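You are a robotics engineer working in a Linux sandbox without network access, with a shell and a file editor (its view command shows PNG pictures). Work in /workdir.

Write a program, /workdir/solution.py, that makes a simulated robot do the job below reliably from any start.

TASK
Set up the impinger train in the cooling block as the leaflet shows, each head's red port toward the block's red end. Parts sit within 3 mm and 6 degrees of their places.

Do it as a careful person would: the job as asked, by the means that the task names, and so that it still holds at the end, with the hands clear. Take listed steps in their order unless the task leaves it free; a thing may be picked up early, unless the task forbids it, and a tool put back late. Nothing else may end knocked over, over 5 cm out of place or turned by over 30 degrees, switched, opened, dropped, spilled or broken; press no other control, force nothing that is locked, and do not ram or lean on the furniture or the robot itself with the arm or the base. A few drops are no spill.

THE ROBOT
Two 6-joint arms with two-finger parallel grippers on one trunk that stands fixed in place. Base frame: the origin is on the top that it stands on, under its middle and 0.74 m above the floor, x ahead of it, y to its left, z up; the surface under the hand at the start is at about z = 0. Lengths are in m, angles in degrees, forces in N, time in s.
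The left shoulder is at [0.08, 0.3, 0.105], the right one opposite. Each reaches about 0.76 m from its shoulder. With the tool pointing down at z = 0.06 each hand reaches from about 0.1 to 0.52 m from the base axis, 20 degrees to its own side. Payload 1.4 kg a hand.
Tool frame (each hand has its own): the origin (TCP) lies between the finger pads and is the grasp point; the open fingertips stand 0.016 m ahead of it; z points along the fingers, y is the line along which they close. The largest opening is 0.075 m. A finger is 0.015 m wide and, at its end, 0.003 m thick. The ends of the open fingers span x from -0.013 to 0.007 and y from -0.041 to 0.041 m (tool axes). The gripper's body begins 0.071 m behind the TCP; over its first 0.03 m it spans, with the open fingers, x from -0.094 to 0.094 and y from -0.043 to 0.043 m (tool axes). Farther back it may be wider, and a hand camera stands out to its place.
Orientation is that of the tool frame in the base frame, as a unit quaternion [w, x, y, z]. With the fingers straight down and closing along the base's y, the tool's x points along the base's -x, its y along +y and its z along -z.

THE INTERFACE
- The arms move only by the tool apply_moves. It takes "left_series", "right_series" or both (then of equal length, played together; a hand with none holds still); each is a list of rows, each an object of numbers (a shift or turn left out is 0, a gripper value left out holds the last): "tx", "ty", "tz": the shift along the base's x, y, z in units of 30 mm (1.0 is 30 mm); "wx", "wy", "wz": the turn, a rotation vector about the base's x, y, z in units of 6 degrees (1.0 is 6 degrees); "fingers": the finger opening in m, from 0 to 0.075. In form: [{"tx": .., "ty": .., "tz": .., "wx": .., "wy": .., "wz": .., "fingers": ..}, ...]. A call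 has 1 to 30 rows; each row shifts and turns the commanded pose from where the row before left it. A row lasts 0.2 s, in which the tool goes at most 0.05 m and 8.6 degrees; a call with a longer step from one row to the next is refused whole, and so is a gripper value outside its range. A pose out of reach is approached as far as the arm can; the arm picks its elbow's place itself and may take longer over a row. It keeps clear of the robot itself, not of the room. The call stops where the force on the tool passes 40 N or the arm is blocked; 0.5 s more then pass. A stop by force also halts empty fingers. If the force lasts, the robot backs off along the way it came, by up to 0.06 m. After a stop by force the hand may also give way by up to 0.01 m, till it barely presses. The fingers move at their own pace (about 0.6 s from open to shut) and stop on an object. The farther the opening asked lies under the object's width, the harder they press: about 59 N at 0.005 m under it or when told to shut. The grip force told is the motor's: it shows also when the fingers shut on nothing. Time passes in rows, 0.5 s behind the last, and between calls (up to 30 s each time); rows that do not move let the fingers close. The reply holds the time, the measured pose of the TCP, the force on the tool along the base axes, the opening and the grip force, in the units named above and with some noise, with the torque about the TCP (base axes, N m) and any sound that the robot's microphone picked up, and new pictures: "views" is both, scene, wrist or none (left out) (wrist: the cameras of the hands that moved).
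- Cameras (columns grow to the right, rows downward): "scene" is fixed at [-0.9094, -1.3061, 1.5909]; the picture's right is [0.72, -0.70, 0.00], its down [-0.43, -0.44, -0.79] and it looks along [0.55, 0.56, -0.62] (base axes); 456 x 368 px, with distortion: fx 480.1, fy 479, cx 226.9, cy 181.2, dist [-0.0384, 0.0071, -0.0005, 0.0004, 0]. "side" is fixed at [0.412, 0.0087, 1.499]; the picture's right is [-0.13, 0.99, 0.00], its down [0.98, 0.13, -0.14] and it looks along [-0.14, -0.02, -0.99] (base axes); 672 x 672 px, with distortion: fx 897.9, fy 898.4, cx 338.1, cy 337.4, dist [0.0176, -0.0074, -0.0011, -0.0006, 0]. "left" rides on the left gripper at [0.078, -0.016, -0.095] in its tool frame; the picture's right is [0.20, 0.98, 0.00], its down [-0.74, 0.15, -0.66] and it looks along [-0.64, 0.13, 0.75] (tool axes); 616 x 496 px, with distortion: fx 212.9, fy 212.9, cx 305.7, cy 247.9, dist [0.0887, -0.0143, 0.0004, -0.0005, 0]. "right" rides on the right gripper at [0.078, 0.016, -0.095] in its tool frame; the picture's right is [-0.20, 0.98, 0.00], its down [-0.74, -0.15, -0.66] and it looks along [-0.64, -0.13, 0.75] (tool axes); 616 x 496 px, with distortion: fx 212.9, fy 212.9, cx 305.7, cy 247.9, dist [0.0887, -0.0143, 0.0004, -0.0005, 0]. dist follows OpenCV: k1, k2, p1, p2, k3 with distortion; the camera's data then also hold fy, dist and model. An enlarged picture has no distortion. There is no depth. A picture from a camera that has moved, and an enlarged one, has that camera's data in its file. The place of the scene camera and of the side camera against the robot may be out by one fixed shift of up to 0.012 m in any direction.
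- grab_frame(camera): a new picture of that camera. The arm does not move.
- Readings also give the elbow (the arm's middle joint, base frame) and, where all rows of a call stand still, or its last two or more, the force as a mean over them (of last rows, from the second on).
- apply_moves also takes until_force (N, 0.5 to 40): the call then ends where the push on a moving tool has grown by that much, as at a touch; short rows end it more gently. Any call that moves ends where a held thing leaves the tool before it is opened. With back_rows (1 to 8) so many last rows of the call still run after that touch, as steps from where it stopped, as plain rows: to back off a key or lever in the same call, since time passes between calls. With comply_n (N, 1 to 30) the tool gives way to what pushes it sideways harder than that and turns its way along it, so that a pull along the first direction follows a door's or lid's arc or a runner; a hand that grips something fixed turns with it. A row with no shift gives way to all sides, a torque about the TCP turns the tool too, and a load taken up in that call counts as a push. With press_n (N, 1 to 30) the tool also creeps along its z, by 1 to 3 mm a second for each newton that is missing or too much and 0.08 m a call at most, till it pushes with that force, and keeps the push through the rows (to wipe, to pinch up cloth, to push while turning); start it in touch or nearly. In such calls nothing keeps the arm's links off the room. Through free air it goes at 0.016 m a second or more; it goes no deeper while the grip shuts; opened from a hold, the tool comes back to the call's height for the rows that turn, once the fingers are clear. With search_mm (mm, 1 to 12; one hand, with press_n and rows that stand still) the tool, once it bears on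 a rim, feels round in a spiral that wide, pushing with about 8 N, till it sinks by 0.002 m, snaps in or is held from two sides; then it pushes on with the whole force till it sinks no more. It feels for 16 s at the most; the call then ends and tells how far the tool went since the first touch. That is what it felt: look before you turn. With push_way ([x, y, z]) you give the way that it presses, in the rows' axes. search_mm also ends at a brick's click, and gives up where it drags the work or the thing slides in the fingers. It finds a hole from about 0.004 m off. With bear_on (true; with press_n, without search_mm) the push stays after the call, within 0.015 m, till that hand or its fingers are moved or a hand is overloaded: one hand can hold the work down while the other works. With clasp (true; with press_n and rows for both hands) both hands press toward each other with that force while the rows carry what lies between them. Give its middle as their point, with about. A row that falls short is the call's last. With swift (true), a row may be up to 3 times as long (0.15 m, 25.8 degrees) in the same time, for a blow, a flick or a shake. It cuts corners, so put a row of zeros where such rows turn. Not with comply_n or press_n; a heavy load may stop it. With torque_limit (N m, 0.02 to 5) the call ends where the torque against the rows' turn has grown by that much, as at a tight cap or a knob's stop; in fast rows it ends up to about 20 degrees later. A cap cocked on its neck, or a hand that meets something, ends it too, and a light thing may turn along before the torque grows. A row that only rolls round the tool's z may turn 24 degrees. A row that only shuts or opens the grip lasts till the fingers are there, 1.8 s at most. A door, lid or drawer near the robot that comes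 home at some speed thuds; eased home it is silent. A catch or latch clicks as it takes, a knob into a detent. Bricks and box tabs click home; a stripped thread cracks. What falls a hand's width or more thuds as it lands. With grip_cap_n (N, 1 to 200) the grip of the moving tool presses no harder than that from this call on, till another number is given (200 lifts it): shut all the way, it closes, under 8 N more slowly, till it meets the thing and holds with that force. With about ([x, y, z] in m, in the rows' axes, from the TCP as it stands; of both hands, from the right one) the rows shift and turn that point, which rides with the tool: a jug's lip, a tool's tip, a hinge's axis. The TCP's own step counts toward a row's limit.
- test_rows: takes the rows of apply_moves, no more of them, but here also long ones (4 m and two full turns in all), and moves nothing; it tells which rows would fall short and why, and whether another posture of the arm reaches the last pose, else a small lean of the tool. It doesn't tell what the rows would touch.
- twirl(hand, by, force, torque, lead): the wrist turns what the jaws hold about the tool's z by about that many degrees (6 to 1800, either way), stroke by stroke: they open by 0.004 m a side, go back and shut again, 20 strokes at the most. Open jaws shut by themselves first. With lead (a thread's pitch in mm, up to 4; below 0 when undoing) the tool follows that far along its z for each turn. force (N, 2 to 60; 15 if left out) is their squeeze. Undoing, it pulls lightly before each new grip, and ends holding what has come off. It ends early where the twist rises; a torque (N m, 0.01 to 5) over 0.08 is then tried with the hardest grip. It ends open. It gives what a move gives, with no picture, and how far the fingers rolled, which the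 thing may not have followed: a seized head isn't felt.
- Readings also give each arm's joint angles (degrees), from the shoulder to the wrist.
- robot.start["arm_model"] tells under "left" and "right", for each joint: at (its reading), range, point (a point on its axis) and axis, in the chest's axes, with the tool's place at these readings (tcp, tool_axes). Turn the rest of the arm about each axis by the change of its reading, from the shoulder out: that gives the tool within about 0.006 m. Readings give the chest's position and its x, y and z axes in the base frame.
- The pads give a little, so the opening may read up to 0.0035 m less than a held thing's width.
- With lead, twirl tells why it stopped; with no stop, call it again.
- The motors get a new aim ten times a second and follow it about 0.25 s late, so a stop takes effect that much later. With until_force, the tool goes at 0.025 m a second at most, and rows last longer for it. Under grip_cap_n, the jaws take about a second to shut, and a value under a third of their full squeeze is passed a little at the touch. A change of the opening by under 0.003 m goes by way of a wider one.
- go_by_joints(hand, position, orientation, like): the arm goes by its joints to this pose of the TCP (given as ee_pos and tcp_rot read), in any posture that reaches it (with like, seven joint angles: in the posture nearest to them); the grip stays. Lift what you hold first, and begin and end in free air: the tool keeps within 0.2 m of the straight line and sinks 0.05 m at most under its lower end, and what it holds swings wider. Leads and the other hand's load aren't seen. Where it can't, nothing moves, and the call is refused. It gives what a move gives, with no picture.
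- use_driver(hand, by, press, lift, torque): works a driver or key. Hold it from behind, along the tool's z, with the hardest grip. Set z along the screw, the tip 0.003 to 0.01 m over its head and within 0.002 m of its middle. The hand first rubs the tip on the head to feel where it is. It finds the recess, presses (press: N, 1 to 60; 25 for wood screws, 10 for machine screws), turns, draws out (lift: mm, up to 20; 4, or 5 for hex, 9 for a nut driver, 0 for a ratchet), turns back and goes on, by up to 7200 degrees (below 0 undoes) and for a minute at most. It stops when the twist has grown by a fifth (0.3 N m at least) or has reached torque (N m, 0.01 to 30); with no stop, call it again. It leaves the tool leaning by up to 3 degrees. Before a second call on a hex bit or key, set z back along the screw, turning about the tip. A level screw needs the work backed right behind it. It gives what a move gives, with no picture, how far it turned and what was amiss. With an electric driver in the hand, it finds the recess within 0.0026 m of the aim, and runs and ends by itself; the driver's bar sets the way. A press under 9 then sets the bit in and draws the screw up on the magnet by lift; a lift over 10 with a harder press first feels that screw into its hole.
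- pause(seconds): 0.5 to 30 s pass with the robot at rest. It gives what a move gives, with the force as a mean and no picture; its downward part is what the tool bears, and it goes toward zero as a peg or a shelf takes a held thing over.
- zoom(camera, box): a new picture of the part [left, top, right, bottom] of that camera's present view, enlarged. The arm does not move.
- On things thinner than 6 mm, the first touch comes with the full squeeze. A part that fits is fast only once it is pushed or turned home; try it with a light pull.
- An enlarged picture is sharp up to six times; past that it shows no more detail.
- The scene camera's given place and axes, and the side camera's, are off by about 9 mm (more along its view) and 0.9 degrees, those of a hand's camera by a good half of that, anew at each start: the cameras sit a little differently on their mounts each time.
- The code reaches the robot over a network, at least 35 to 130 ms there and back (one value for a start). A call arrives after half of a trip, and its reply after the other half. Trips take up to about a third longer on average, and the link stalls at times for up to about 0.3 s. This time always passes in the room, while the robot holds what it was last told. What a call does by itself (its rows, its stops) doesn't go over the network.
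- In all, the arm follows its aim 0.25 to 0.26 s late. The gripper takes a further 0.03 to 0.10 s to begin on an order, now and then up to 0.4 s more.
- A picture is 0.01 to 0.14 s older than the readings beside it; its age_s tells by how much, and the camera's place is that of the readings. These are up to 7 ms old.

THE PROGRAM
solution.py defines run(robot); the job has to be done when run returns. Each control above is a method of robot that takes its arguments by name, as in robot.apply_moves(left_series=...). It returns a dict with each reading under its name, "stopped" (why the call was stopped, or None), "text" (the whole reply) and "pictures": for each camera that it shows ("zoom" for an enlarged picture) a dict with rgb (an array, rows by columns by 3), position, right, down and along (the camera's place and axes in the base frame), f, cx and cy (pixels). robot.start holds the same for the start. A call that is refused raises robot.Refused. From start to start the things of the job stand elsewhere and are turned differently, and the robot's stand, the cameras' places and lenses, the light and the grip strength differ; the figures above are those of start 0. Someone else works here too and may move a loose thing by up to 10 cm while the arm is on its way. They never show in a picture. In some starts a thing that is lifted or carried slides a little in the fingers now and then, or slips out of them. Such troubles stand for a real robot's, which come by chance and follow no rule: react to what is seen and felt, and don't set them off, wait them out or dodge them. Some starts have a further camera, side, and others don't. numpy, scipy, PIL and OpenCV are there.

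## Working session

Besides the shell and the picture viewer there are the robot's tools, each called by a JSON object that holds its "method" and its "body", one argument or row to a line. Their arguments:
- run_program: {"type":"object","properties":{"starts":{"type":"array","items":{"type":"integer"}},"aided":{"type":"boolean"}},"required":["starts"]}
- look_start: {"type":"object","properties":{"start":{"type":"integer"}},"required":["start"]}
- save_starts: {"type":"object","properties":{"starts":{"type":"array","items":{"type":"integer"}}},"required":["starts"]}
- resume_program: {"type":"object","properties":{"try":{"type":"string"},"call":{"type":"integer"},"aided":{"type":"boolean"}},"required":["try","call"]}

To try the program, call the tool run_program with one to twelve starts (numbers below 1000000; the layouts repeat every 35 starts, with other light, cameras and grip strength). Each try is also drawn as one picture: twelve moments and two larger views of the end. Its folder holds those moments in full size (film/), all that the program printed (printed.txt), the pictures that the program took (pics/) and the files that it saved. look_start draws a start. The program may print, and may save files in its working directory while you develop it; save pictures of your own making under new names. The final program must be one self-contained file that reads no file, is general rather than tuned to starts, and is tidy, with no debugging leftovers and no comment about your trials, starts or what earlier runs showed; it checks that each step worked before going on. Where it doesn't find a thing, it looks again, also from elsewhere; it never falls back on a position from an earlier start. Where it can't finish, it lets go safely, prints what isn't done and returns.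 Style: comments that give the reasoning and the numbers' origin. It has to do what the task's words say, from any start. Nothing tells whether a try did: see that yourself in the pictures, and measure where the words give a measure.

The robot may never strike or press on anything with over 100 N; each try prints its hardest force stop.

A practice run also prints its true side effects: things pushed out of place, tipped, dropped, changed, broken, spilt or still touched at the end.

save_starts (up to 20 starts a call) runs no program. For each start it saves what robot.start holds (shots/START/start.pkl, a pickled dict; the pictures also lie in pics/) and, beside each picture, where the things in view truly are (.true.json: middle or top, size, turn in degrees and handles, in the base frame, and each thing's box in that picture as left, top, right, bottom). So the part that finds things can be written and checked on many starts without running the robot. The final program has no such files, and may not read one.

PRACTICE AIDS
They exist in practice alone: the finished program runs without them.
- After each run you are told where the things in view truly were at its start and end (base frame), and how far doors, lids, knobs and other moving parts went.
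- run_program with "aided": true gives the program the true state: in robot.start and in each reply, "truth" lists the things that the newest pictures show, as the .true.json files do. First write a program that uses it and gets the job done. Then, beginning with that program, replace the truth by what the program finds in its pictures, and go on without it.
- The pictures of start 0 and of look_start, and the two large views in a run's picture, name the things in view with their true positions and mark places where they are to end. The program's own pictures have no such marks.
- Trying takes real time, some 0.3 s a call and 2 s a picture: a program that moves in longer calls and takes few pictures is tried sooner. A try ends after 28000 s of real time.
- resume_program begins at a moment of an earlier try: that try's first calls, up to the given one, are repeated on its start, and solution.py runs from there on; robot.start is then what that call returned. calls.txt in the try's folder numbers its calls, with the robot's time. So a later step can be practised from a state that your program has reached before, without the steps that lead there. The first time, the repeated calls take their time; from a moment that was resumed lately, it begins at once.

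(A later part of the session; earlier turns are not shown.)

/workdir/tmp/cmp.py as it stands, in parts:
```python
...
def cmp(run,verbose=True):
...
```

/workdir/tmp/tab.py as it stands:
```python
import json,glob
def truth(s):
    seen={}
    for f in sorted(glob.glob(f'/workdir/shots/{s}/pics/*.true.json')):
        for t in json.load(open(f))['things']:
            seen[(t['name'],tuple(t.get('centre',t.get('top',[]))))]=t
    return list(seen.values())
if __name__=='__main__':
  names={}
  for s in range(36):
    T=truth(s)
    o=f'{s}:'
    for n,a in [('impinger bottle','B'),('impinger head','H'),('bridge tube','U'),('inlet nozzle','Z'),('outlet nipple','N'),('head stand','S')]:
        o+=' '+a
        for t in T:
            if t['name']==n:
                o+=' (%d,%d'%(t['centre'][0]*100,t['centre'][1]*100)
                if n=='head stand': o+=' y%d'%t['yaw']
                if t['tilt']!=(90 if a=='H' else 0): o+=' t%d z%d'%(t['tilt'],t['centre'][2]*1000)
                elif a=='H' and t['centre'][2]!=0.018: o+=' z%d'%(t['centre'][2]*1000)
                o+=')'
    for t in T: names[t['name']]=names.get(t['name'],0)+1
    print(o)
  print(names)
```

```bash
cd /workdir; cat src/70_plan.py
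```

```text
# ---------------------------------------------------------------------------
# Choosing grips
# ---------------------------------------------------------------------------

BACK_OFF = 40 * MM  # this far back, the fingertips are clear of any part
PLAY, LEAST_PLAY = 5 * MM, 3 * MM  # between a part and each finger, before taking it and after leaving it
HOVER = 14 * MM  # over a mouth, before the part has been measured against it
Hold = collections.namedtuple("Hold", "cost arm place tool width way_out")


def backed(tool, by=BACK_OFF):
    return shifted(tool, -tool[..., :3, 2] * by)


def straight_up(height):
    return np.linspace(EZ * min(height, 36 * MM) / 3, EZ * height, 4)[None]


def ways_out(room, body):
    """The freest few paths (four shifts each) on which a loose part can be lifted away."""
    around_it = turns(30)[:, None, :, 0] * np.array([[0], [30], [60], [90]]) + EZ * np.array([[12], [18], [30], [60]])
    ways = np.r_[straight_up(60 * MM), around_it * MM]
    now, room = room.for_load(body.kind, body.pose), room.for_load(body.kind, shifted(body.pose, ways))
    worth = np.minimum(room, 12 * MM).sum(1) + 8 * MM * (np.arange(len(ways)) == 0)
    worth -= (room.min(1) < min(now - 1.5 * MM, 0)) | (room[:, -1] < 3 * MM)
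    return ways[np.argsort(-worth)[:np.clip((worth > worth.max() - 4 * MM).sum(), 1, 3)]]


class Holds:
    """The costs of all grips of one arm on a part, for each of the poses that count as one place.

    They start as lower bounds; the costly check for obstacles is made only for those in the running.
    """

    def __init__(self, room, places, place_costs, grips, widths, play, ways, spoilt):
        self.room, self.places, self.widths, self.play, self.ways = room, places, widths, play, ways
        self.tools = places[:, None] @ grips
        sight = unit((self.tools @ room.arm.mount)[..., :3, 3] - self.tools[..., :3, 3])
        self.base = place_costs[:, None] + 0.8 * ramp(sight[..., 2], 0.45, -0.3)  # the camera should look down on the work
        for tool in spoilt:
            self.base += np.exp(-norm(self.tools[..., :3, 3] - tool[:3, 3]) / 0.02
                                - np.sum((self.tools - tool)[..., :3, :3] ** 2, (-1, -2)) / 0.3)
        self.cost = self.base + self.strain(room.arm.chain.solve(self.tools)[1])
        self.way = np.full(self.cost.shape, -1)  # which way out is best, once checked

    @staticmethod
    def strain(reach):
        return np.where(reach > 3 * DEG, ramp(reach, 18 * DEG, 3 * DEG) ** 2, np.inf)

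    @classmethod
    def hindrance(cls, room, tools, openings):
        """A cost for having the hand at these poses, which grows toward the joints' ends and near obstacles."""
        q, reach = room.arm.chain.solve(tools)
        cost = cls.strain(reach)
        can = np.isfinite(cost)
        if can.any():
            things, bench = room.for_arm(q[can], np.broadcast_to(openings, can.shape)[can])
            cost[can] += np.where((things > 1 * MM) & (bench > 0.5 * MM),
                                  2 * ramp(things, 9 * MM, 1 * MM) ** 2 + ramp(bench, 5 * MM, 0.5 * MM) ** 2, np.inf)
        return cost

    def check(self, grips):
        """Check the best few unchecked entries of these grips: at the part, backing off from it, and lifting it."""
        rows = np.argsort(self.cost[:, grips], axis=0, kind="stable")[:3]
        rows, columns = rows.ravel(), np.tile(grips, len(rows))
        new = (self.way[rows, columns] < 0) & np.isfinite(self.cost[rows, columns])
        at = rows[new], columns[new]
        tools, widths = self.tools[at], self.widths[at[1]]
        cost, way = self.hindrance(self.room, tools, widths + 2 * self.play), np.zeros(len(tools), int)
        for share in (1, 0.45):
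            on = np.isfinite(cost)
            cost[on] = np.maximum(cost[on], self.hindrance(self.room, backed(tools[on], share * BACK_OFF), widths[on] + 2 * self.play))
        on = np.isfinite(cost)
        out = self.hindrance(self.room, shifted(tools[on, None, None], self.ways), widths[on, None, None]).max(2)
        cost[on], way[on] = np.maximum(cost[on], out.min(1)), out.argmin(1)
        self.cost[at], self.way[at] = self.base[at] + cost, way

    def hold(self, grip, cost):
        """The best entry of a grip, or None while that is unchecked."""
        row = self.cost[:, grip].argmin()
        if self.way[row, grip] < 0:
            return None
        return Hold(cost, self.room.arm, self.places[row], self.tools[row, grip], self.widths[grip], self.ways[self.way[row, grip]])


def least_costs(grip_costs, *places):
    return grip_costs + sum(holds.cost.min(0) for holds in places)


def cheapest(grip_costs, *places):
    """The Hold at the first of some places whose grip serves best at all of them, or None."""
    for _ in range(400):
        total = least_costs(grip_costs, *places)
        grips = np.argsort(total)[:min(10, np.isfinite(total).sum())]
        if not len(grips):
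            break
        unchecked = [holds for holds in places if not holds.hold(grips[0], 0)]
        if not unchecked:
            return places[0].hold(grips[0], total[grips[0]])
        unchecked[0].check(grips)
    return None


def best_of(holds):
    return min(filter(None, holds), key=lambda hold: hold.cost, default=None)


class Planner:
    """Finds grips that serve both where a part lies and where it is to go."""

    def __init__(self, bench):
        self.bench, self.train, self.spoilt = bench, [bench.block], []

    def loose(self):
        return [thing for thing in self.bench.things if thing.kind in PARTS and thing not in self.train]

    def foreseen(self, step):
        """The train as it will be when that step is due."""
        train = list(self.train)
        for earlier in STEPS[len(train) - 1:STEPS.index(step)]:
            train.append(Body(earlier.kind, earlier.seat(train)))
        return train

    def last_step_of(self, body):
        return [step for step in STEPS if step.kind is body.kind][-1]

    def socket_of(self, body):
        """The step in whose mouth the body stands, well or badly, or None."""
        for step in STEPS[:len(self.train)]:
            if step.kind.shape.radius == body.shape.radius and body.pose[2, 2] > 0.9:
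                off = body.pose[:3, 3] - step.seat(self.train)[:3, 3]
                if norm(off[:2]) < 10 * MM and -5 * MM < off[2] < step.clears:
                    return step
        return None

    def holds(self, room, body, places, ways, costs=0.0, held=False, play=LEAST_PLAY):
        arm = room.arm
        grips, widths = (arm.grip[None], np.array([arm.width])) if held else (body.kind.grips, body.kind.widths)
        return Holds(room, places, costs + np.zeros(len(places)), grips, widths, play, ways, self.spoilt)

    def where_it_lies(self, arm, body, things=None):
        room, step = self.bench.room(arm, self.bench.others(body) if things is None else things), self.socket_of(body)
        ways = straight_up(step.clears + HOVER) if step else ways_out(room, body)
        return self.holds(room, body, body.pose @ body.kind.alike, ways, play=PLAY)

    def where_it_goes(self, arm, body, step, held=False):
        train = self.foreseen(step)
        room = self.bench.room(arm, self.bench.others(body, *self.train) + train)
        seat, variants, costs = step.seat(train), body.kind.alike, 0.0
        if body.kind is HEAD:
            # A head may go in facing the wrong way and be turned afterwards, if each new grip gains on that.
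            variants, wrong = pose(ROUND), np.abs(wrap(np.arange(len(ROUND)) * 15 * DEG))
            limit = norm(gap(seat, body.pose)[3:]) - 20 * DEG if self.socket_of(body) and not held else 4
            costs = np.where(wrong < 1 * DEG, 0, np.where(wrong < limit, 1 + 0.7 * wrong, np.inf))
        return self.holds(room, body, seat @ variants, straight_up(step.clears + HOVER), costs, held)

    def direct(self, body, step):
        """The Hold with which to take a loose part straight to its seat, or None."""
        return best_of(cheapest(body.kind.grip_costs, self.where_it_lies(arm, body), self.where_it_goes(arm, body, step))
                       for arm in self.bench.arms)

    def free_spots(self, body):
        """Random steady poses on the open bench between the robot and the block."""
        rng, kind = self.bench.rng, body.kind
        x, y, _ = self.train[0].middle
        places = kind.steady[rng.integers(len(kind.steady), size=600)]
        middles = rng.uniform([0.12, y - 0.4, 0], [x + 0.04, y + 0.4, 0], (600, 3))
        places = shifted(places, middles - (places[:, :3, :3] @ kind.shape.middle) * [1, 1, 0])
        feet = [Bulk(arm.balls(arm.q, 0.0)[:Room.FOOT] + [0, 0, 0, 0.08]) for arm in self.bench.arms]
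        free = clearance(placed(places, kind.shape.balls), self.bench.things + feet).min(1) >= FAR
        return places[free][:90]

    def by_way_of_bench(self, body, step):
        """The Hold with which to take a part that has to be put down again, or, if held, to put it down; or None."""
        holder = next((arm for arm in self.bench.arms if arm.load is body), None)
        costs, up = body.kind.grip_costs, straight_up(50 * MM)
        rooms = [self.bench.room(arm, self.bench.others(body)) for arm in self.bench.arms]
        ends = [self.where_it_goes(room.arm, body, step) for room in rooms]
        starts = [] if holder else [self.where_it_lies(room.arm, body) for room in rooms]
        if not holder and not best_of(cheapest(costs, start) for start in starts):
            return None
        options = []
        for spot in self.free_spots(body):
            places = spot @ body.kind.alike
            between = [self.holds(room, body, places, up, play=PLAY) for room in rooms]
            first = [(costs, *pair) for pair in zip(starts, between)]
            first += [(np.zeros(1), self.holds(room, body, places, up, held=True)) for room in rooms if room.arm is holder]
            options.append((first, [(costs, *pair) for pair in zip(between, ends)]))

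        def bound(option):
            # Where no spot leads on to the seat, any other spot is a fresh chance.
            first, second = (min(least_costs(*leg).min() for leg in legs) for legs in option)
            return first + min(second, 12)

        found = []
        for _ in range(min(len(options), 30)):
            option = options.pop(int(np.argmin([bound(option) for option in options])))
            if bound(option) >= min([hold.cost - 0.15 * len(found) for hold in found], default=np.inf):
                break
            hold = best_of(cheapest(*leg) for leg in option[0])
            if hold:
                onward = best_of(cheapest(*leg) for leg in option[1])
                found.append(hold._replace(cost=hold.cost + (onward.cost if onward else 12)))
        return best_of(found)

    def will_be_walled_in(self, body):
        """Whether the train will stand in the way of taking this part when its turn comes."""
        fixed = self.bench.others(*self.loose(), *self.train)

        def cost(train):
            hold = best_of(cheapest(body.kind.grip_costs, self.where_it_lies(arm, body, fixed + train)) for arm in self.bench.arms)
            return hold.cost if hold else np.inf

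        return self.train[0].distance(body.corners).min() < 0.15 and cost(self.foreseen(self.last_step_of(body))) > cost(self.train) + 1.2

    def lies_over_block(self, body):
        over = np.abs(apply(inverse(self.train[0].pose), placed(body.pose, body.shape.balls)[:, :3]))
        return ((over[:, 0] < 0.135) & (over[:, 1] < 0.025)).any() and not self.socket_of(body)
```

```bash
cd /workdir; cat src/80_job.py; cat exp/dev.py exp/e6.py exp/e5.py exp/e7.py
```

```text
# ---------------------------------------------------------------------------
# The job
# ---------------------------------------------------------------------------

def misfit(body, seat):
    """How far (m, rad) a part is from its seat, turns that leave it the same apart."""
    turn = angle_between(body.pose[:3, 2], seat[:3, 2])
    if len(body.kind.alike) < 3:
        turn = min(norm(gap(body.pose, place)[3:]) for place in seat @ body.kind.alike)
    return norm(body.pose[:3, 3] - seat[:3, 3]), turn


def sits(body, seat):
    """Two thirds of what the task allows, which leaves room for the error of measuring."""
    shift, turn = misfit(body, seat)
    return shift < 2 * MM and turn < 4 * DEG


def nearest_alike(body, place):
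    """Of the poses in which the body looks the same, the one nearest to a place."""
    places = body.pose @ (pose(turns(0.5)) if len(body.kind.alike) > 2 else body.kind.alike)
    return places[np.square(places - place).sum((1, 2)).argmin()]


class Job:
    def __init__(self, robot):
        self.bench = Bench(robot)
        self.planner, self.train, self.within_reach = None, [], set()

    # -- Measuring at the hand -----------------------------------------------

    def look_again(self, arm, body, tool, width):
        """Measure a part that is about to be taken, and whatever the fingers will come close to."""
        bench, camera = self.bench, self.bench.camera_of(arm)
        hand = arm.balls(arm.chain.solve(tool)[0], width + 2 * PLAY)[Room.ARM:]
        for thing in bench.others(body):
            if thing.kind not in (MAST, FOOT_PLATE, LEAFLET) and clearance(hand, [thing]).min() < 8 * MM:
                view = camera.look(around(thing.corners, 10 * MM))
                merit, seen = bench.best_fit([thing.at(thing.pose)], [view], bench.others(thing), 6 * MM) if view else (0, None)
                NOTE("  neighbour", thing.kind.name, merit, seen and gap(thing.pose, seen.pose) / U6, seen and SHOW(view, [seen], "nb", bench.others(thing)))
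                if merit > SURE:
                    thing.pose = seen.pose
        view = camera.look(around(body.corners, 20 * MM))
        views = [view] + bench.views_of([body], 1, 15 * MM, skip=[camera])
        merit, seen = bench.make_out(body.kind, views, body.middle, bench.others(body), body) if view else (0, None)
        NOTE("  again", merit, seen and gap(body.pose, seen.pose) / U6, seen and [SHOW(v, [seen], "again %.2f" % merit, bench.others(body)) for v in views])
        if merit < 0.8 * SURE:
            if not bench.inspect(body):
                bench.things.remove(body)
            raise Trouble(f"the {body.kind.name} was not where it had been")
        body.pose = nearest_alike(seen, body.pose)

    def refit(self, arm, part, views, likely=()):
        """Fit a part that is in the fingers or has just left them: it may have slid, or swung about the line of the grip."""
        bench, best, axes = self.bench, (0, None), np.kron(np.eye(2), arm.tool[:3, :3])
        tie = axes @ doubt([5, 1.5, 5], [1.5, 10, 1.5]) @ axes.T
        for spread in (0, 0.4, 1, 2):
            slips = bench.rng.normal(size=(10 if spread else 1, 6)) * [5 * MM, 0, 5 * MM, 2 * DEG, 20 * DEG, 2 * DEG] * spread
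            places = [arm.tool @ nudged(pose(), slip) @ inverse(arm.tool) @ part.pose for slip in slips]
            result = bench.best_fit([part.at(place) for place in [*places, *likely]], views, bench.others(part), 5 * MM, tie, tracked=True)
            best = result if result[0] > best[0] + 0.06 else best
            if best[0] > SURE + 0.1 * (spread == 0):
                break
        NOTE("  refit", spread, best[0], best[1] and gap(inverse(arm.tool) @ part.pose, inverse(arm.tool) @ best[1].pose) / U6, best[1] and len(views) == 1 and SHOW(views[0], [best[1]], "load %.2f" % best[0], bench.others(part)))
        if best[0] > 0.55:
            part.pose = nearest_alike(best[1], part.pose)
            if arm.load:
                arm.grip = inverse(part.pose) @ arm.tool
        return best[0] > 0.55

    def find_load(self, arm):
        view = self.bench.camera_of(arm).look(around(arm.load.corners, 15 * MM))
        return view and self.refit(arm, arm.load, [view])

    def measure(self, arm, part, step):
        """Measure a part against what it goes into, and the arm against both."""
        bench, camera, hosts = self.bench, self.bench.camera_of(arm), step.hosts(self.train)
        points = np.r_[around(part.corners, 6 * MM), around(step.openings(self.train), 0.5 * part.shape.radius + 25 * MM)]
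        members = [member for member in self.train if member.distance(points).min() < 25 * MM]
        views = [camera.look(points)] + bench.views_of([part], 2, points=points, skip=[camera])
        if views[0] is None:
            raise Trouble(f"the {part.kind.name} is out of sight")
        arm_in_view = inverse(views[0].pose) @ arm.chain.base
        for view in views:  # each camera is some millimetres from where it is thought to be
            fit(members, [view], {view: doubt(3, 0.3)}, bench.things, 7 * MM)
        arm.realign(views[0].pose @ arm_in_view)
        if not self.refit(arm, part, views, [] if arm.load else [pose(part.pose[:3, :3], step.seat(self.train)[:3, 3])]):
            NOTE("  unmeasured", [v.camera.name + SHOW(v, [part, *members], "measure", bench.things) for v in views])
            raise Trouble(f"the {part.kind.name} could not be measured against its place")
        # A bottle has a third of a millimetre of play in its well, which its top shows fivefold.
        free = {host: doubt([1, 1, 0.1], [0.3, 0.3, 1]) for host in hosts if host is not bench.block}
        found, spread = fit([part, *members], views, free | {part: doubt(2, 3)} | {view: doubt(3, 0.3) for view in views}, bench.things, 2.5 * MM)
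        place = part.pose
        arm.realign(views[0].pose @ arm_in_view)
        part.pose, arm.grip = place, inverse(place) @ arm.tool
        NOTE("  measure", np.array([support(found, body)[0] / body.kind.crisp for body in [part, *hosts]]), "off", gap(step.seat(self.train), part.pose)[:3] / MM, "tilt %.1f" % (misfit(part, step.seat(self.train))[1] / DEG), "arm", gap(inverse(arm.chain.base) @ arm.tool, arm.tool)[:3] / MM, "yaw", np.array([gap(self.train[0].pose, h.pose)[5] for h in hosts if h.kind is HEAD]) / DEG, [v.camera.name + SHOW(v, [part, *members], "measure", bench.things) for v in views])
        return min(support(found, host)[0] / host.kind.crisp for host in hosts) > 0.5

    # -- Taking and leaving --------------------------------------------------

    def take(self, body, hold):
        bench, arm = self.bench, hold.arm
        NOTE("TAKE", body.kind.name, body.middle / MM, arm.side, "cost %.2f w %.0f" % (hold.cost, hold.width / MM), arm.chain.solve(hold.tool)[0] / DEG, hold.way_out[-1] / MM)
        grip, opening = inverse(body.pose) @ hold.tool, hold.width + 2 * PLAY
        self.planner.spoilt.append(hold.tool)  # till it has worked
        bench.travel(arm, arm.chain.solve(backed(hold.tool))[0], opening)
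        self.look_again(arm, body, hold.tool, hold.width)
        tool = body.pose @ grip
        change, q = gap(hold.tool, tool), arm.chain.solve(np.array([tool, backed(tool, 0.45 * BACK_OFF)]))[0]
        if norm(change[:3]) > 12 * MM or norm(change[3:]) > 15 * DEG or np.min(bench.room(arm, bench.others(body)).for_arm(q, opening)[0]) < 0:
            raise Trouble(f"the {body.kind.name} lies otherwise than it seemed")
        arm.settle(backed(tool, 0.75 * BACK_OFF), 1.5 * MM)
        arm.slide(backed(tool, 4 * MM))
        arm.settle(tool, 1 * MM, tries=2)
        arm.set_jaws(0)
        NOTE("  width", arm.opening / MM, gap(tool, arm.tool) / U6)
        if not -4.5 * MM < arm.opening - hold.width < 2.5 * MM:  # the pads give by up to 3.5 mm
            self.let_go(arm, opening)
            raise Trouble(f"the fingers did not close on the {body.kind.name} as they should")
        arm.load, arm.grip, arm.width = body, inverse(body.pose) @ arm.tool, hold.width
        arm.slide(*shifted(arm.tool, hold.way_out))
        self.find_load(arm)
        self.planner.spoilt.pop()

    def let_go(self, arm, opening=0.0):
        arm.load = None
        arm.set_jaws(opening or arm.width + 2 * LEAST_PLAY)
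        arm.slide(backed(arm.tool))

    def put_down(self, hold):
        arm, part = hold.arm, hold.arm.load
        NOTE("DOWN", part.kind.name, hold.place[:3, 3] / MM, "cost %.2f" % hold.cost, arm.chain.solve(hold.tool)[0] / DEG)
        self.bench.travel(arm, arm.chain.solve(shifted(hold.tool, hold.way_out[-1]))[0])
        self.find_load(arm)
        arm.settle(shifted(hold.place @ arm.grip, 6 * MM * EZ), 1.5 * MM)
        arm.slide(hold.place @ arm.grip, pace=3 * MM)
        self.let_go(arm)
        if not self.bench.inspect(part):
            self.bench.things.remove(part)

    def insert(self, hold, step):
        arm, part = hold.arm, hold.arm.load
        facing = inverse(step.seat(self.train)) @ hold.place
        NOTE("INSERT", len(self.train), part.kind.name, "cost %.2f" % hold.cost, "facing %.0f" % (rotvec(facing[:3, :3])[2] / DEG), arm.chain.solve(hold.tool)[0] / DEG)

        def over_seat(height):
            return step.seat(self.train) @ facing @ pose(position=EZ * height)

        def aim():
            """How far the ends that go into the mouths are to the side of them, and how much the part leans."""
            ends = apply(inverse(over_seat(step.enters)), step.openings(self.train))
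            off = (apply(part.pose, ends) - step.openings(self.train)) @ self.train[0].pose[:3, :2]
            return norm(off).max(), angle_between(part.pose[:3, 2], self.train[0].pose[:3, 2])

        self.planner.spoilt.append(hold.tool)
        self.bench.travel(arm, arm.chain.solve(shifted(hold.tool, hold.way_out[-1]))[0])
        self.find_load(arm)
        self.measure(arm, part, step)
        arm.settle(over_seat(step.clears + 9 * MM) @ arm.grip, 2.5 * MM)
        for attempt in range(4):
            arm.settle(over_seat(step.enters + 5 * MM) @ arm.grip, 1.2 * MM)
            if attempt % 2 == 0:
                ends = around(step.openings(self.train) + EZ * 8 * MM, 8 * MM)
                self.bench.take_vantage(self.bench.other_arm(arm), np.r_[ends, [part.middle]], 0.18, 0.35, [part, *step.hosts(self.train)], helping=True)
            for _ in range(3):
                self.measure(arm, part, step)
                NOTE("  aim", aim()[0] / MM, aim()[1] / DEG)
                close = aim()[0] < 2 * MM and aim()[1] < 2 * DEG
                arm.settle(over_seat(step.enters + 3 * MM) @ arm.grip, 1 * MM, tries=2)
                if close:
                    break
            entered = over_seat(step.enters - 7 * MM) @ arm.grip
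            arm.wriggle(entered, (1.5 + 0.5 * attempt) * MM, 0.5 * MM)
            NOTE("  in", gap(entered, arm.tool) / U6, DEV["last"][arm.side + "_contact_force"])
            if gap(entered, arm.tool)[2] < 3 * MM:
                break
        else:
            arm.slide(over_seat(step.clears + HOVER) @ arm.grip)
            raise Trouble(f"the {part.kind.name} caught on the rim")
        arm.wriggle(over_seat(-4 * MM) @ arm.grip, 1 * MM, 1.5 * MM)
        NOTE("  home", gap(over_seat(0) @ arm.grip, arm.tool) / U6, DEV["last"][arm.side + "_contact_force"], DEV["last"]["text"][-150:].replace("\n", "|") if "sound" in DEV["last"]["text"] else "")
        self.let_go(arm)
        self.measure(arm, part, step)
        NOTE("  sits", misfit(part, step.seat(self.train))[0] / MM, misfit(part, step.seat(self.train))[1] / DEG)
        if not sits(part, over_seat(0)):
            raise Trouble(f"the {part.kind.name} does not sit properly")
        self.planner.spoilt.pop()
        if sits(part, step.seat(self.train)):
            self.train.append(part)

    # -- What to do next -----------------------------------------------------

    def move_aside(self, bodies):
        for body in bodies:
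            hold = self.planner.by_way_of_bench(body, self.planner.last_step_of(body))
            if hold:
                self.take(body, hold)
                return True
        return False

    def go_on(self):
        bench, planner, step = self.bench, self.planner, STEPS[len(self.train) - 1]
        for arm in bench.arms:
            if arm.load and arm.opening < 1.5 * MM:
                NOTE("LOST", arm.load.kind.name, arm.load.middle / MM)
                bench.things.remove(arm.load)
                arm.load = None
                arm.set_jaws(20 * MM)
            if arm.load:
                due = arm.load.kind is step.kind
                hold = due and cheapest(np.zeros(1), planner.where_it_goes(arm, arm.load, step, held=True))
                if hold:
                    return self.insert(hold, step)
                hold = planner.by_way_of_bench(arm.load, step if due else planner.last_step_of(arm.load))
                if not hold:
                    raise Trouble(f"there is no place to put the {arm.load.kind.name} down")
                return self.put_down(hold)
        if bench.missing():
            bench.survey()
        for body in planner.loose():
            if body not in self.within_reach:
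                if (planner.lies_over_block(body) or planner.will_be_walled_in(body)) and self.move_aside([body]):
                    return None
                self.within_reach.add(body)
        parts = [body for body in planner.loose() if body.kind is step.kind]
        parts = [body for body in parts if planner.socket_of(body)] or parts
        if not parts:
            raise Trouble(f"no {step.kind.name} is to be found")
        for plan in (planner.direct, planner.by_way_of_bench):
            holds = {body: hold for body in parts if (hold := plan(body, step))}
            if holds:
                body = min(holds, key=lambda body: holds[body].cost)
                return self.take(body, holds[body])
        near = {body: min(body.distance(part.corners).min() for part in parts) for body in planner.loose() if body not in parts}
        if not self.move_aside([body for body in sorted(near, key=near.get) if near[body] < 0.1]):
            raise Trouble(f"there is no way to take a {step.kind.name}")

    def work(self):
        self.bench.calibrate()
        self.planner = Planner(self.bench)
        self.train = self.planner.train
        self.carry_on()

    def carry_on(self):
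        troubles = collections.Counter()
        for _ in range(120):
            if len(self.train) > len(STEPS):
                break
            try:
                self.go_on()
            except Trouble as trouble:
                NOTE("TROUBLE", trouble)
                troubles[len(self.train)] += 1
                if troubles[len(self.train)] > 3:
                    raise
            SAVE(self)
        for arm in self.bench.arms:
            self.bench.travel(arm, arm.parked)

import pickle,time,json,glob,sys,os
np.set_printoptions(precision=2,suppress=True,linewidth=170)
U6=np.r_[[MM]*3,[DEG]*3]
def mont(ims,cols):
    h=max(i.shape[0] for i in ims);w=max(i.shape[1] for i in ims)
    o=np.zeros(((len(ims)+cols-1)//cols*h,cols*w,3),np.uint8)
    for k,i in enumerate(ims): o[k//cols*h:k//cols*h+i.shape[0],k%cols*w:k%cols*w+i.shape[1]]=i
    return o
def mkview(p): 
    T=pose(np.array([p['right'],p['down'],p['along']]).T,p['position']); u,_,vt=np.linalg.svd(T[:3,:3]); T[:3,:3]=u@vt
    return View(p['rgb'],p['f'],[p['cx'],p['cy']],T)
def overlay(view,bodies,size=None,crop=None,others=(),text=None,balls=False):
    lo,hi=np.zeros(2),view.size*1.
    if crop is not None:
        uv=view.project(np.concatenate([b.corners for b in crop])); uv=np.clip(uv,0,view.size); c=(uv.min(0)+uv.max(0))/2; h=(uv.max(0)-uv.min(0)).max()*.58+4; lo,hi=c-h,c+h
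    k=1 if size is None else size/(hi-lo).max()
    im=cv2.warpAffine(view.level(0),np.array([[k,0,-lo[0]*k],[0,k,-lo[1]*k]]),tuple(int(x+.5) for x in (hi-lo)*k),flags=cv2.INTER_CUBIC)[:,:,::-1].copy()
    for b in bodies:
        e=Edges(b,view,list(bodies)+list(others),.001)
        if e.count:
            for p,a in zip((e.pixels-lo)*k,e.agreement()): cv2.circle(im,tuple(int(x*16) for x in p),12,(0,255,0) if a>.4 else (255,0,255),-1,cv2.LINE_AA,4)
    if balls:
        g=np.stack(np.meshgrid(np.arange(0,im.shape[1],2),np.arange(0,im.shape[0],2)),-1)
        m=view.blocked(view.eye+3*view.rays(g.reshape(-1,2)/k+lo)).reshape(g.shape[:2]).astype('u1')
        cv2.drawContours(im,[c*2 for c in cv2.findContours(m,cv2.RETR_LIST,cv2.CHAIN_APPROX_NONE)[0]],-1,(0,255,255))
    if text: cv2.putText(im,text,(3,14),0,.45,(0,0,0),3); cv2.putText(im,text,(3,14),0,.45,(0,255,255),1)
    return im
def undist(p):
    K=np.array([[p['f'],0,p['cx']],[0,p['fy'],p['cy']],[0,0,1]]); K2=K.copy(); K2[1,1]=p['f']
    return mkview({**p,'rgb':cv2.undistort(p['rgb'],K,np.array(p['dist']),None,K2)})
DEV=dict(n=0,robot=None,t0=time.time(),dir='.',t=0,keep=True)
def NOTE(*a):
    with open(DEV['dir']+'/note.txt','a') as f:
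        print('%4.0f %4.0f %3.0f c%d'%(DEV['t'],time.time()-DEV['t0'],time.process_time(),DEV.get('calls',0)),*[('%.2f'%x if isinstance(x,float) else x) for x in a],file=f)
KINDS={k.name:k for k in globals().values() if isinstance(k,Kind)}
def pack(bodies): return [(b.kind.name,b.pose) for b in bodies]
def unpack(L): return [Body(KINDS[k],T) for k,T in L]
def SHOW(view,bodies,text='',others=()):
    DEV['n']+=1; n=DEV['n']; d=DEV['dir']+'/v'; os.makedirs(d,exist_ok=True)
    if not hasattr(view,'saved'): view.saved=n; cv2.imwrite(f'{d}/{n}.png',view.level(0)[:,:,::-1],[cv2.IMWRITE_PNG_COMPRESSION,1])
    pickle.dump(dict(pic=view.saved,f=view.f,centre=view.centre,pose=view.pose,screens=view.screens.astype('f4'),cam=view.camera.name,bodies=pack(bodies),others=pack([o for o in others if o not in bodies]),text=text),open(f'{d}/{n}.pkl','wb'))
    return f'#{n}'
def load(run,n):
    d=glob.glob(f'/workdir/runs/{run}')[0]+'/v'; m=pickle.load(open(f'{d}/{n}.pkl','rb'))
    v=View(cv2.imread(f"{d}/{m['pic']}.png")[:,:,::-1].copy(),m['f'],m['centre'],m['pose']); v.screens=m['screens'].astype(float); v.name=m['cam']
    return v,unpack(m['bodies']),unpack(m['others']),m['text']
def watchdog(seconds):
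    import threading,traceback
    main=threading.current_thread().ident
    def bite():
        print('WATCHDOG'); traceback.print_stack(sys._current_frames()[main],file=sys.stdout); sys.stdout.flush(); os._exit(1)
    t=threading.Timer(seconds,bite); t.daemon=True; t.start()
class OutOfTime(BaseException): pass
class Spy:
    """logs every call; ends the run cleanly when real time is up"""
    def __init__(s,robot,limit): s.r=robot; s.start=robot.start; s.Refused=robot.Refused; s.limit=limit; s.f=open('moves.pkl','wb'); watchdog(limit+120); cv2.setNumThreads(1)
    def __getattr__(s,name):
        def call(**kw):
            if time.time()-DEV['t0']>s.limit: raise OutOfTime()
            r=getattr(s.r,name)(**kw); DEV['t']=r.get('t',DEV['t']); DEV['calls']=DEV.get('calls',0)+1; DEV['last']=r
            pickle.dump((name,kw,{k:v for k,v in r.items() if k!='pictures'}),s.f); s.f.flush()
            return r
        return call
def SAVE(job):
    b=job.bench
    with open(DEV['dir']+'/states.pkl','ab') as f:
        pickle.dump(dict(call=DEV.get('calls',0),things=pack(b.things),train=[b.things.index(t) for t in job.train],arms=[(a.slip,a.chain.foot-a.told.foot,a.mount,a.load and b.things.index(a.load),a.grip,a.reading,a.opening) for a in b.arms],cams={c.name:c.place for c in b.cameras},unknown=[(u.shape.low,u.shape.high) for u in b.unknown]),f)
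def records(path):
    out=[]
    with open(glob.glob(path)[0],'rb') as f:
        try:
            while True: out.append(pickle.load(f))
        except (EOFError,pickle.UnpicklingError): return out
def restore(job,st):
    b=job.bench; b.things=unpack(st['things']); b.block=next(t for t in b.things if t.kind is BLOCK)
    for a,(slip,shift,mount,load,grip,reading,opening) in zip(b.arms,st['arms']):
        a.correct(slip,shift); a.mount=mount; a.load=b.things[load] if load else None; a.grip=grip; a.reading=reading; a.opening=opening; a.width=opening+.002
    b.cameras=[c for c in b.cameras if c.name in st['cams']]
    for c in b.cameras: c.place=st['cams'][c.name]
    b.unknown=[slab(*u) for u in st['unknown']]
    job.planner=Planner(b); job.train=job.planner.train; job.train[:]=[b.things[i] for i in st['train']]
def run(robot):
    robot=Spy(robot,LIMIT)
    job=Job(robot)
    try: job.work()
    except OutOfTime: print('out of time')
    except Trouble as t: print('gave up',t)
    finally:
        NOTE('END',len(job.train)-1); print('set up',len(job.train)-1); bench=job.bench
        pickle.dump((pack(bench.things),[(a.slip,a.chain.foot-a.told.foot,a.mount) for a in bench.arms]),open('things.pkl','wb'))
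LIMIT=2400
def run(robot):
    robot=Spy(robot,1200)
    job=Job(robot); bench=job.bench
    try:
        bench.calibrate()
        bench.search(2)
        left=bench.missing()
        NOTE('missing',[k.name for k in left]); print('missing',[k.name for k in left])
    except OutOfTime: print('out of time')
    except Trouble as t: print(t)
    finally: pickle.dump((pack(bench.things),[(a.slip,a.chain.foot-a.told.foot,a.mount) for a in bench.arms]),open('things.pkl','wb'))
def run(robot):
    robot=Spy(robot,LIMIT)
    start=pickle.load(open('/workdir/shots/%d/start.pkl'%START,'rb'))
    robot.start={**start,**{k:v for k,v in robot.start.items() if k!='pictures'}}
    job=Job(robot)
    st=[s for s in records('/workdir/runs/%s/states.pkl'%RUN) if s['call']==CALL][-1]; restore(job,st); DEV['calls']=CALL
    for a in job.bench.arms: a.take_in(robot.start)
    try: job.carry_on()
    except OutOfTime: print('out of time')
    except Trouble as t: print('gave up',t)
    finally: NOTE('END',len(job.train)-1); print('set up',len(job.train)-1)
```

```bash
cd /workdir; python3 tmp/tab.py; cat tmp/pl.py tmp/t21.py tmp/cmp.py
```

```text
0: B (50,27) (16,19) (26,20) (11,7) H (16,-10) (58,-33) (34,-18 t114 z31) (48,-1) U (42,12) (33,16) (31,-3) Z (12,-19) N (47,10) S (41,-32 y13)
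1: B (23,16) (12,-18) (46,-14) (15,-10) H (46,-32 t79 z12) (31,-9) (11,-51) (35,-57) U (30,-31) (42,3) (32,0) Z (48,-19 t84 z8) N (49,10) S
2: B (11,1) (24,30) (46,11) (37,21) H (36,-48) (38,-36) (31,-34 t79 z11) (17,-47 z24) U (12,6) (43,-19) (31,12) Z (17,-7) N (33,-9) S (26,-41 y-5)
3: B (46,-2) (13,9) (35,28) (23,18) H (59,-37) (31,-41) (42,-22) (41,-41) U (30,13) (28,25) (45,8) Z (17,-30) N (40,18) S (45,-34 y-8)
4: B (45,43) (36,45) (11,49) (30,15) H (50,-7) (38,0) (29,-2) (17,11) U (33,41) (22,41) (28,5) Z (13,27) N (32,3) S
5: B (42,1) (31,-11) (31,5) (32,-19) H (42,-21) (50,-46) (18,-33 t74 z16) (48,-33) U (14,7) (16,-24) (14,-47) Z (31,-25) N (19,-15) S
6: B (41,9) (24,11) (19,20) (36,28) H (51,-41) (15,-20) (28,-47) (31,-12) U (46,-15) (46,-8) (32,-4) Z (10,-12) N (32,20) S (33,-38 y0)
7: B (37,7) (31,-18) (32,-3) (15,-13) H (45,-39 t77 z13) (43,-24 t79 z12) (15,-44) (46,-30) U (30,-31) (22,-11) (48,-38 t85 z6) Z (14,-61) N (31,-47) S
8: B (45,25) (26,28) (31,36) (30,3) H (45,2 t79 z11) (44,-38) (16,-22) (28,-23 z24) U (49,34) (48,-11) (9,9) Z (29,-2) N (35,28) S (31,-29 y1)
9: B (30,-10) (31,-24) (11,3) (43,5) H (31,-59) (38,-60) (52,-51) (16,-37) U (14,-12) (46,-20) (12,-47) Z (30,3) N (21,2) S
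10: B (26,13) (9,0) (12,13) (19,22) H (13,-19) (43,-30) (27,-42) (41,-46) U (11,-12) (21,1) (33,15) Z (17,-5) N (31,-9) S (29,-38 y6)
11: B (4,11) (27,-1) (29,20) (17,24) H (39,-25) (16,-47) (32,-32 z24) (14,-41) U (6,-15) (39,5) (42,-6) Z (13,-11) N (28,-17) S (28,-37 y9)
12: B (14,-13) (36,26) (25,15) (31,-5) H (31,-13 t114 z31) (44,-33) (47,-20) (44,-43) U (13,-21) (45,-9) (13,-44) Z (43,6) N (25,-4) S (36,-37 y4)
13: B (23,5) (40,0) (32,-7) (44,16) H (50,-43) (45,-20 t101 z24) (45,-61) (45,-29 t114 z31) U (29,-38) (15,-3) (27,0) Z (15,-28) N (33,-21) S
14: B (22,17) (45,21) (38,21) (17,5) H (51,-38) (31,-48) (17,-40) (44,-5) U (39,7 t90 z7) (39,-23) (12,-13) Z (33,-3 t1 z21) N (33,13) S (33,-38 y0)
15: B (34,1) (24,17) (39,11) (18,-11) H (39,-37 z24) (18,-29 t73 z17) (18,-49) (31,-14) U (44,-10) (16,-2) (41,-51) Z (32,-3 t83 z8) N (17,-18) S (33,-43 y0)
16: B (18,-13) (41,5) (10,5) (38,13) H (22,-39) (47,-35) (31,-33) (50,2 t126 z49) U (31,19) (15,-3) (27,8) Z (30,-52) N (16,-18) S (33,-43 y0)
17: B (30,42) (8,14) (42,41) (36,38) H (15,8) (21,-26) (40,-21) (42,14) U (45,0) (10,-15) (30,8) Z (47,5) N (30,0) S (39,-16 y-8)
18: B (25,13) (15,2) (40,7) (31,26) H (45,-51) (33,-18 t104 z56) (21,-37) (16,-46) U (15,-34) (49,-36) (29,6) Z (32,-18 t83 z8) N (11,-12) S (34,-43 y2)
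19: B (31,8) (39,20) (22,9) (45,-17) H (33,-48) (54,-50 z24) (56,-39) (41,-13 t107 z58) U (29,-5) (16,-22) (46,-5) Z (28,-37) N (41,2) S (43,-45 y-7)
20: B (38,18) (23,-27) (16,4) (41,29) H (31,-6 t79 z12) (38,-44) (39,-30) (46,0) U (8,-17) (17,12) (33,5) Z (44,-18) N (32,-3 t90 z8) S (35,-35 y-1)
21: B (44,39) (23,22) (6,8) (45,18) H (18,-9) (35,-18) (50,-26) (18,-34) U (26,31) (46,8) (32,24) Z (28,-19) N (21,-1 t90 z8) S (34,-30 y-4)
22: B (40,1) (47,-1) (48,11) (43,-22) H (36,-54) (48,-32) (46,-40) (17,-40) U (39,-3) (11,-6) (14,8) Z (49,-18) N (19,-10) S (33,-45 y-2)
23: B (37,21) (14,13) (41,15) (34,10) H (32,-28) (17,-19 t114 z31) (28,-47) (44,-11) U (29,29) (50,-31) (32,-5) Z (28,11) N (22,12) S (33,-38 y0)
24: B (40,26) (11,15) (13,39) (41,32) H (52,-20) (15,3) (46,11 t78 z13) (34,-25 z24) U (45,-7) (29,23) (31,2) Z (30,-11) N (34,50) S (35,-20 y12)
25: B (32,26) (32,33) (22,25) (46,-2) H (47,-11 t79 z11) (48,-13 t79 z12) (44,-38) (6,-10) U (11,-5) (44,9) (16,-12) Z (17,5) N (11,13) S (37,-30 y-3)
26: B (13,-7) (42,-11) (13,-21) (34,5) H (43,-48) (18,-63) (42,-42) (27,-66) U (13,-34) (12,-47) (32,-11) Z (41,-68) N (45,-29) S
27: B (42,35) (16,11) (28,37) (31,6) H (47,-10) (46,4 t78 z13) (15,-7) (32,-10) U (30,-5) (31,25 t85 z6) (48,8 t85 z6) Z (45,12) N (46,31) S (33,-18 y0)
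28: B (23,39) (22,22) (46,30) (52,31) H (34,-39 t79 z12) (53,0 t134 z45) (48,-7) (47,2 t114 z31) U (13,-17) (14,2) (46,-22) Z (30,0) N (32,21) S (40,-32 y-6)
29: B (30,37) (46,19) (42,33) (45,4) H (23,-27) (16,-21) (51,-16) (47,-4) U (27,-11) (18,-2) (31,-5) Z (45,-28) N (17,13) S (32,-19 y2)
30: B (23,16) (27,9) (45,16) (48,-4) H (30,-22) (37,-41) (13,-55) (45,-26) U (42,3) (11,0) (44,-33) Z (14,-24) N (11,-8) S
31: B (23,18) (14,20) (19,29) (39,-7) H (31,-43) (46,-41) (41,-19) (41,-1 t180 z54) U (9,-11) (25,-3 t85 z6) (9,5) Z (37,4) N (26,9) S (31,-36 y14)
32: B (17,8) (29,6) (10,1) (47,16) H (38,-52) (46,-44) (42,-19) (53,-61) U (46,-12) (24,-17 t14 z27) (15,-30) Z (48,-25) N (34,5) S
33: B (15,-9) (27,6) (42,6) (44,-24) H (46,-5 t101 z24) (15,-39) (32,-29 t116 z33) (32,-27 t114 z31) U (32,-19) (7,-6) (31,-1) Z (51,-49) N (29,-5 t90 z8) S (30,-46 y-3)
34: B (44,-2) (30,-19) (33,-1) (32,-10) H (15,-45) (18,-57) (42,-20 t78 z13) (36,-50) U (15,0) (44,-46) (31,-39) Z (31,-51) N (39,-4) S
35: B (50,27) (16,19) (26,20) (11,7) H (16,-10) (58,-33) (34,-18 t114 z31) (48,-1) U (42,12) (33,16) (31,-3) Z (12,-19) N (47,10) S (41,-32 y13)
{'impinger bottle': 144, 'impinger head': 144, 'bridge tube': 108, 'inlet nozzle': 36, 'outlet nipple': 36, 'head stand': 26, 'display board': 31, 'cell block': 3, 'air pump': 10, 'battery cell': 29, 'leaflet': 5, 'fittings block': 4}
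from lib import *
class R: pass
def planner(run):
    s=int(run.split('start')[1]); r=R(); r.start=pickle.load(open(f'../shots/{s%35}/start.pkl','rb'))
    b=Bench(r); b.things=unpack(pickle.load(open(f'../runs/{run}/things.pkl','rb'))[0]); b.block=next(t for t in b.things if t.kind is BLOCK)
    b.search=lambda:0; b.survey(); return Planner(b)
def full(H):
    ik=np.isfinite(H.cost).sum()
    for _ in range(9):
        H2=H.cost.copy(); done=H.way>=0; H.cost[done]=np.inf; H.check(np.arange(H.cost.shape[1])); H.cost[done]=H2[done]
    return ik
def gname(kind,g):
    G=kind.grips[g]; return '%d:%d'%(round(kind.widths[g]/MM),round(angle_between(G[:3,2],-EZ)/DEG))
def report(H,kind,tag):
    ik=full(H); c=H.cost.min(0); d={}
    for g in np.flatnonzero(np.isfinite(c)): d[gname(kind,g)]=min(d.get(gname(kind,g),99),c[g])
    print(tag,H.room.arm.side,'ik',ik,'ok',np.isfinite(H.cost).sum(),' '.join('%s=%.1f'%kv for kv in sorted(d.items())))
def why(room,tool,opening):
    q,reach=room.arm.chain.solve(tool); balls=room.arm.balls(q,opening)[4:]
    o=[(getattr(getattr(t,'kind',0),'name','arm'),round(clearance(balls,[t]).min()/MM,1),int(clearance(balls,[t]).argmin())+4) for t in room.obstacles]
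    return np.round(q/DEG),round(reach/DEG),[x for x in o if x[1]<10],round((balls[:,2]-balls[:,3]).min()/MM,1)
def job_at(run,call=None):
    s=int(run.split('start')[1]); r=R(); r.start=pickle.load(open(f'../shots/{s if s<40 else s%35}/start.pkl','rb'))
    job=Job(r); S=records(f'/workdir/runs/{run}/states.pkl'); st=[x for x in S if call is None or x['call']<=call][-1] if call!=0 else S[0]; restore(job,st); DEV['dir']='/workdir/tmp'; return job
from lib import *
class R: pass
for run in sys.argv[1:]:
    s=int(run.split('start')[1]); r=R(); r.start=pickle.load(open(f'../shots/{s}/start.pkl','rb'))
    b=Bench(r); b.things=unpack(pickle.load(open(f'../runs/{run}/things.pkl','rb'))[0]); b.block=next(t for t in b.things if t.kind is BLOCK)
    b.search=lambda:0; b.survey(); P=Planner(b)
    t0=time.time(); print(run,'early',[(x.kind.name,x.middle) for x in P.loose() if P.lies_over_block(x) or P.will_be_walled_in(x)],'%.1fs'%(time.time()-t0))
    for step in STEPS:
        t0=time.time(); parts=[x for x in P.loose() if x.kind is step.kind]
        for plan in (P.direct,P.by_way_of_bench):
            H={x:h for x in parts if (h:=plan(x,step))}
            if H: break
        x=min(H,key=lambda x:H[x].cost) if H else parts[0]; h=H.get(x)
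        print('  ',step.kind.name,x.middle,plan.__name__,h and ('%.2f'%h.cost,h.arm.side,round(h.width/MM),np.round(h.arm.chain.solve(h.tool)[0]/DEG)),'%.1fs'%(time.time()-t0))
        x.pose=step.seat(P.train); P.train.append(x)
from lib import *
from tab import truth
NAMES={'impinger bottle':'bottle','impinger head':'head','bridge tube':'bridge','inlet nozzle':'nozzle','outlet nipple':'nipple','head stand':'head stand'}
def cmp(run,verbose=True):
    d=glob.glob(f'/workdir/runs/{run}')[0]; s=int(d.split('start')[-1])
    things=unpack(pickle.load(open(d+'/things.pkl','rb'))[0]); T=truth(s)
    used=set()
    for t in T:
        n=NAMES.get(t['name'])
        if not n: continue
        c=np.array(t['centre']); cand=[b for b in things if b.kind.name.endswith(n)]
        b=min(cand,key=lambda b:norm(b.middle-c),default=None)
        if b is None or norm(b.middle-c)>.025: print(s,'MISSING',n,c,t['tilt']); continue
        used.add(b)
        if verbose: print(s,n,c,(b.middle-c)/MM,t['tilt'],round(angle_between(b.pose[:3,2],EZ)/DEG))
    for b in things:
        if b not in used and b.kind in PARTS: print(s,'FALSE',b.kind.name,b.middle)
if __name__=='__main__':
    for r in sys.argv[1:]: cmp(r)
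```

View /workdir/start0/pics/000_side.png

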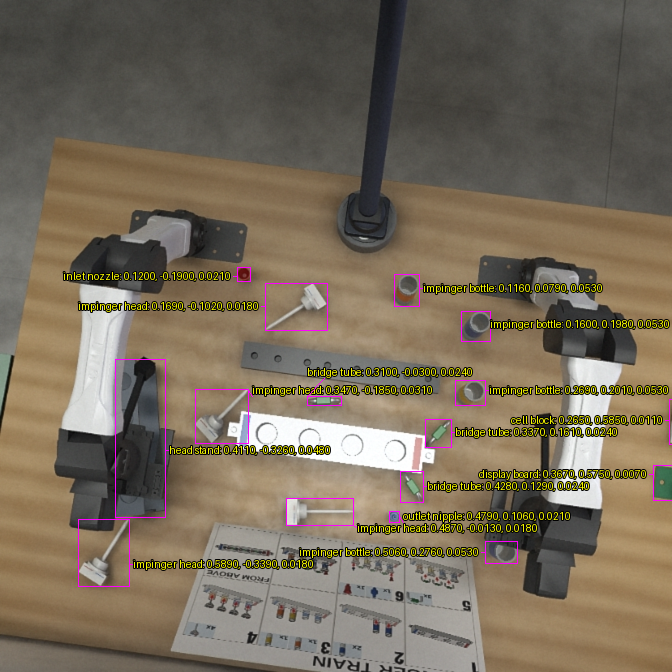

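```bash
cd /workdir/tmp; python3 - <<'E'
from cmp import *
for s in (0,1,2,3,6,7,8,9,10,11,12,13): cmp('016_start%d'%s,False)
E
for s in 0 1 2 3 6 7 8 9 10 11 12 13; do tail -1 ../runs/016_start$s/note.txt; done; cat tab.py | head -20; cat ../shots/0/pics/*side.true.json | head -c 1500
```

```text
7 MISSING bridge [ 0.49 -0.38  0.01] 85
 153  262  26 c99 missing []
 172  302  41 c106 missing []
 130  261  29 c88 missing []
 133  274  34 c94 missing []
 134  264  34 c86 missing []
 257  387  51 c173 missing ['bridge']
 140  269  28 c98 missing []
 172  322  34 c117 missing []
 134  270  36 c90 missing []
 286  509  84 c229 missing []
 178  316  43 c101 missing []
 179  317  37 c117 missing []
import json,glob
def truth(s):
    seen={}
    for f in sorted(glob.glob(f'/workdir/shots/{s}/pics/*.true.json')):
        for t in json.load(open(f))['things']:
            seen[(t['name'],tuple(t.get('centre',t.get('top',[]))))]=t
    return list(seen.values())
if __name__=='__main__':
  names={}
  for s in range(36):
    T=truth(s)
    o=f'{s}:'
    for n,a in [('impinger bottle','B'),('impinger head','H'),('bridge tube','U'),('inlet nozzle','Z'),('outlet nipple','N'),('head stand','S')]:
        o+=' '+a
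        for t in T:
            if t['name']==n:
                o+=' (%d,%d'%(t['centre'][0]*100,t['centre'][1]*100)
                if n=='head stand': o+=' y%d'%t['yaw']
                if t['tilt']!=(90 if a=='H' else 0): o+=' t%d z%d'%(t['tilt'],t['centre'][2]*1000)
                elif a=='H' and t['centre'][2]!=0.018: o+=' z%d'%(t['centre'][2]*1000)
{"time_s": 0.0, "things": [{"name": "impinger bottle", "centre": [0.506, 0.276, 0.053], "size": [0.032, 0.032, 0.105], "yaw": -14.0, "tilt": 0, "foot_top_z": [0.0, 0.105], "box": [485, 541, 517, 563]}, {"name": "impinger bottle", "centre": [0.16, 0.198, 0.053], "size": [0.032, 0.032, 0.105], "yaw": -142.0, "tilt": 0, "foot_top_z": [0.0, 0.105], "box": [461, 311, 490, 341]}, {"name": "impinger bottle", "centre": [0.269, 0.201, 0.053], "size": [0.032, 0.032, 0.105], "yaw": 123.0, "tilt": 0, "foot_top_z": [0.0, 0.105], "box": [455, 380, 485, 405]}, {"name": "impinger bottle", "centre": [0.116, 0.079, 0.053], "size": [0.032, 0.032, 0.105], "yaw": 127.0, "tilt": 0, "foot_top_z": [0.0, 0.105], "box": [394, 274, 419, 306]}, {"name": "impinger head", "centre": [0.169, -0.102, 0.018], "size": [0.042, 0.036, 0.107], "yaw": -139.0, "tilt": 90, "foot_top_z": [0.0, 0.036], "box": [265, 283, 327, 330]}, {"name": "impinger head", "centre": [0.589, -0.339, 0.018], "size": [0.042, 0.036, 0.107], "yaw": 66.0, "tilt": 90, "foot_top_z": [0.0, 0.036], "box": [78, 519, 129, 586]}, {"name": "impinger head", "centre": [0.347, -0.185, 0.031], "size": [0.042, 0.036, 0.107], "yaw": 50.0, "tilt": 114, "foot_top_z": [-0.007, 0.069], "box": [195, 389, 248, 443]}, {"name": "impinger head", "centre": [0.487, -0.013, 0.018], "size": [0.042, 0.036, 0.107], "yaw": 7.0, "tilt": 90, "foot_top_z": [0.0, 0.036], "box": [286, 498, 353, 525]}, {"name": "bridge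 tube", "centre": [0.428, 0.129, 0.024], "size": [0.059, 
```

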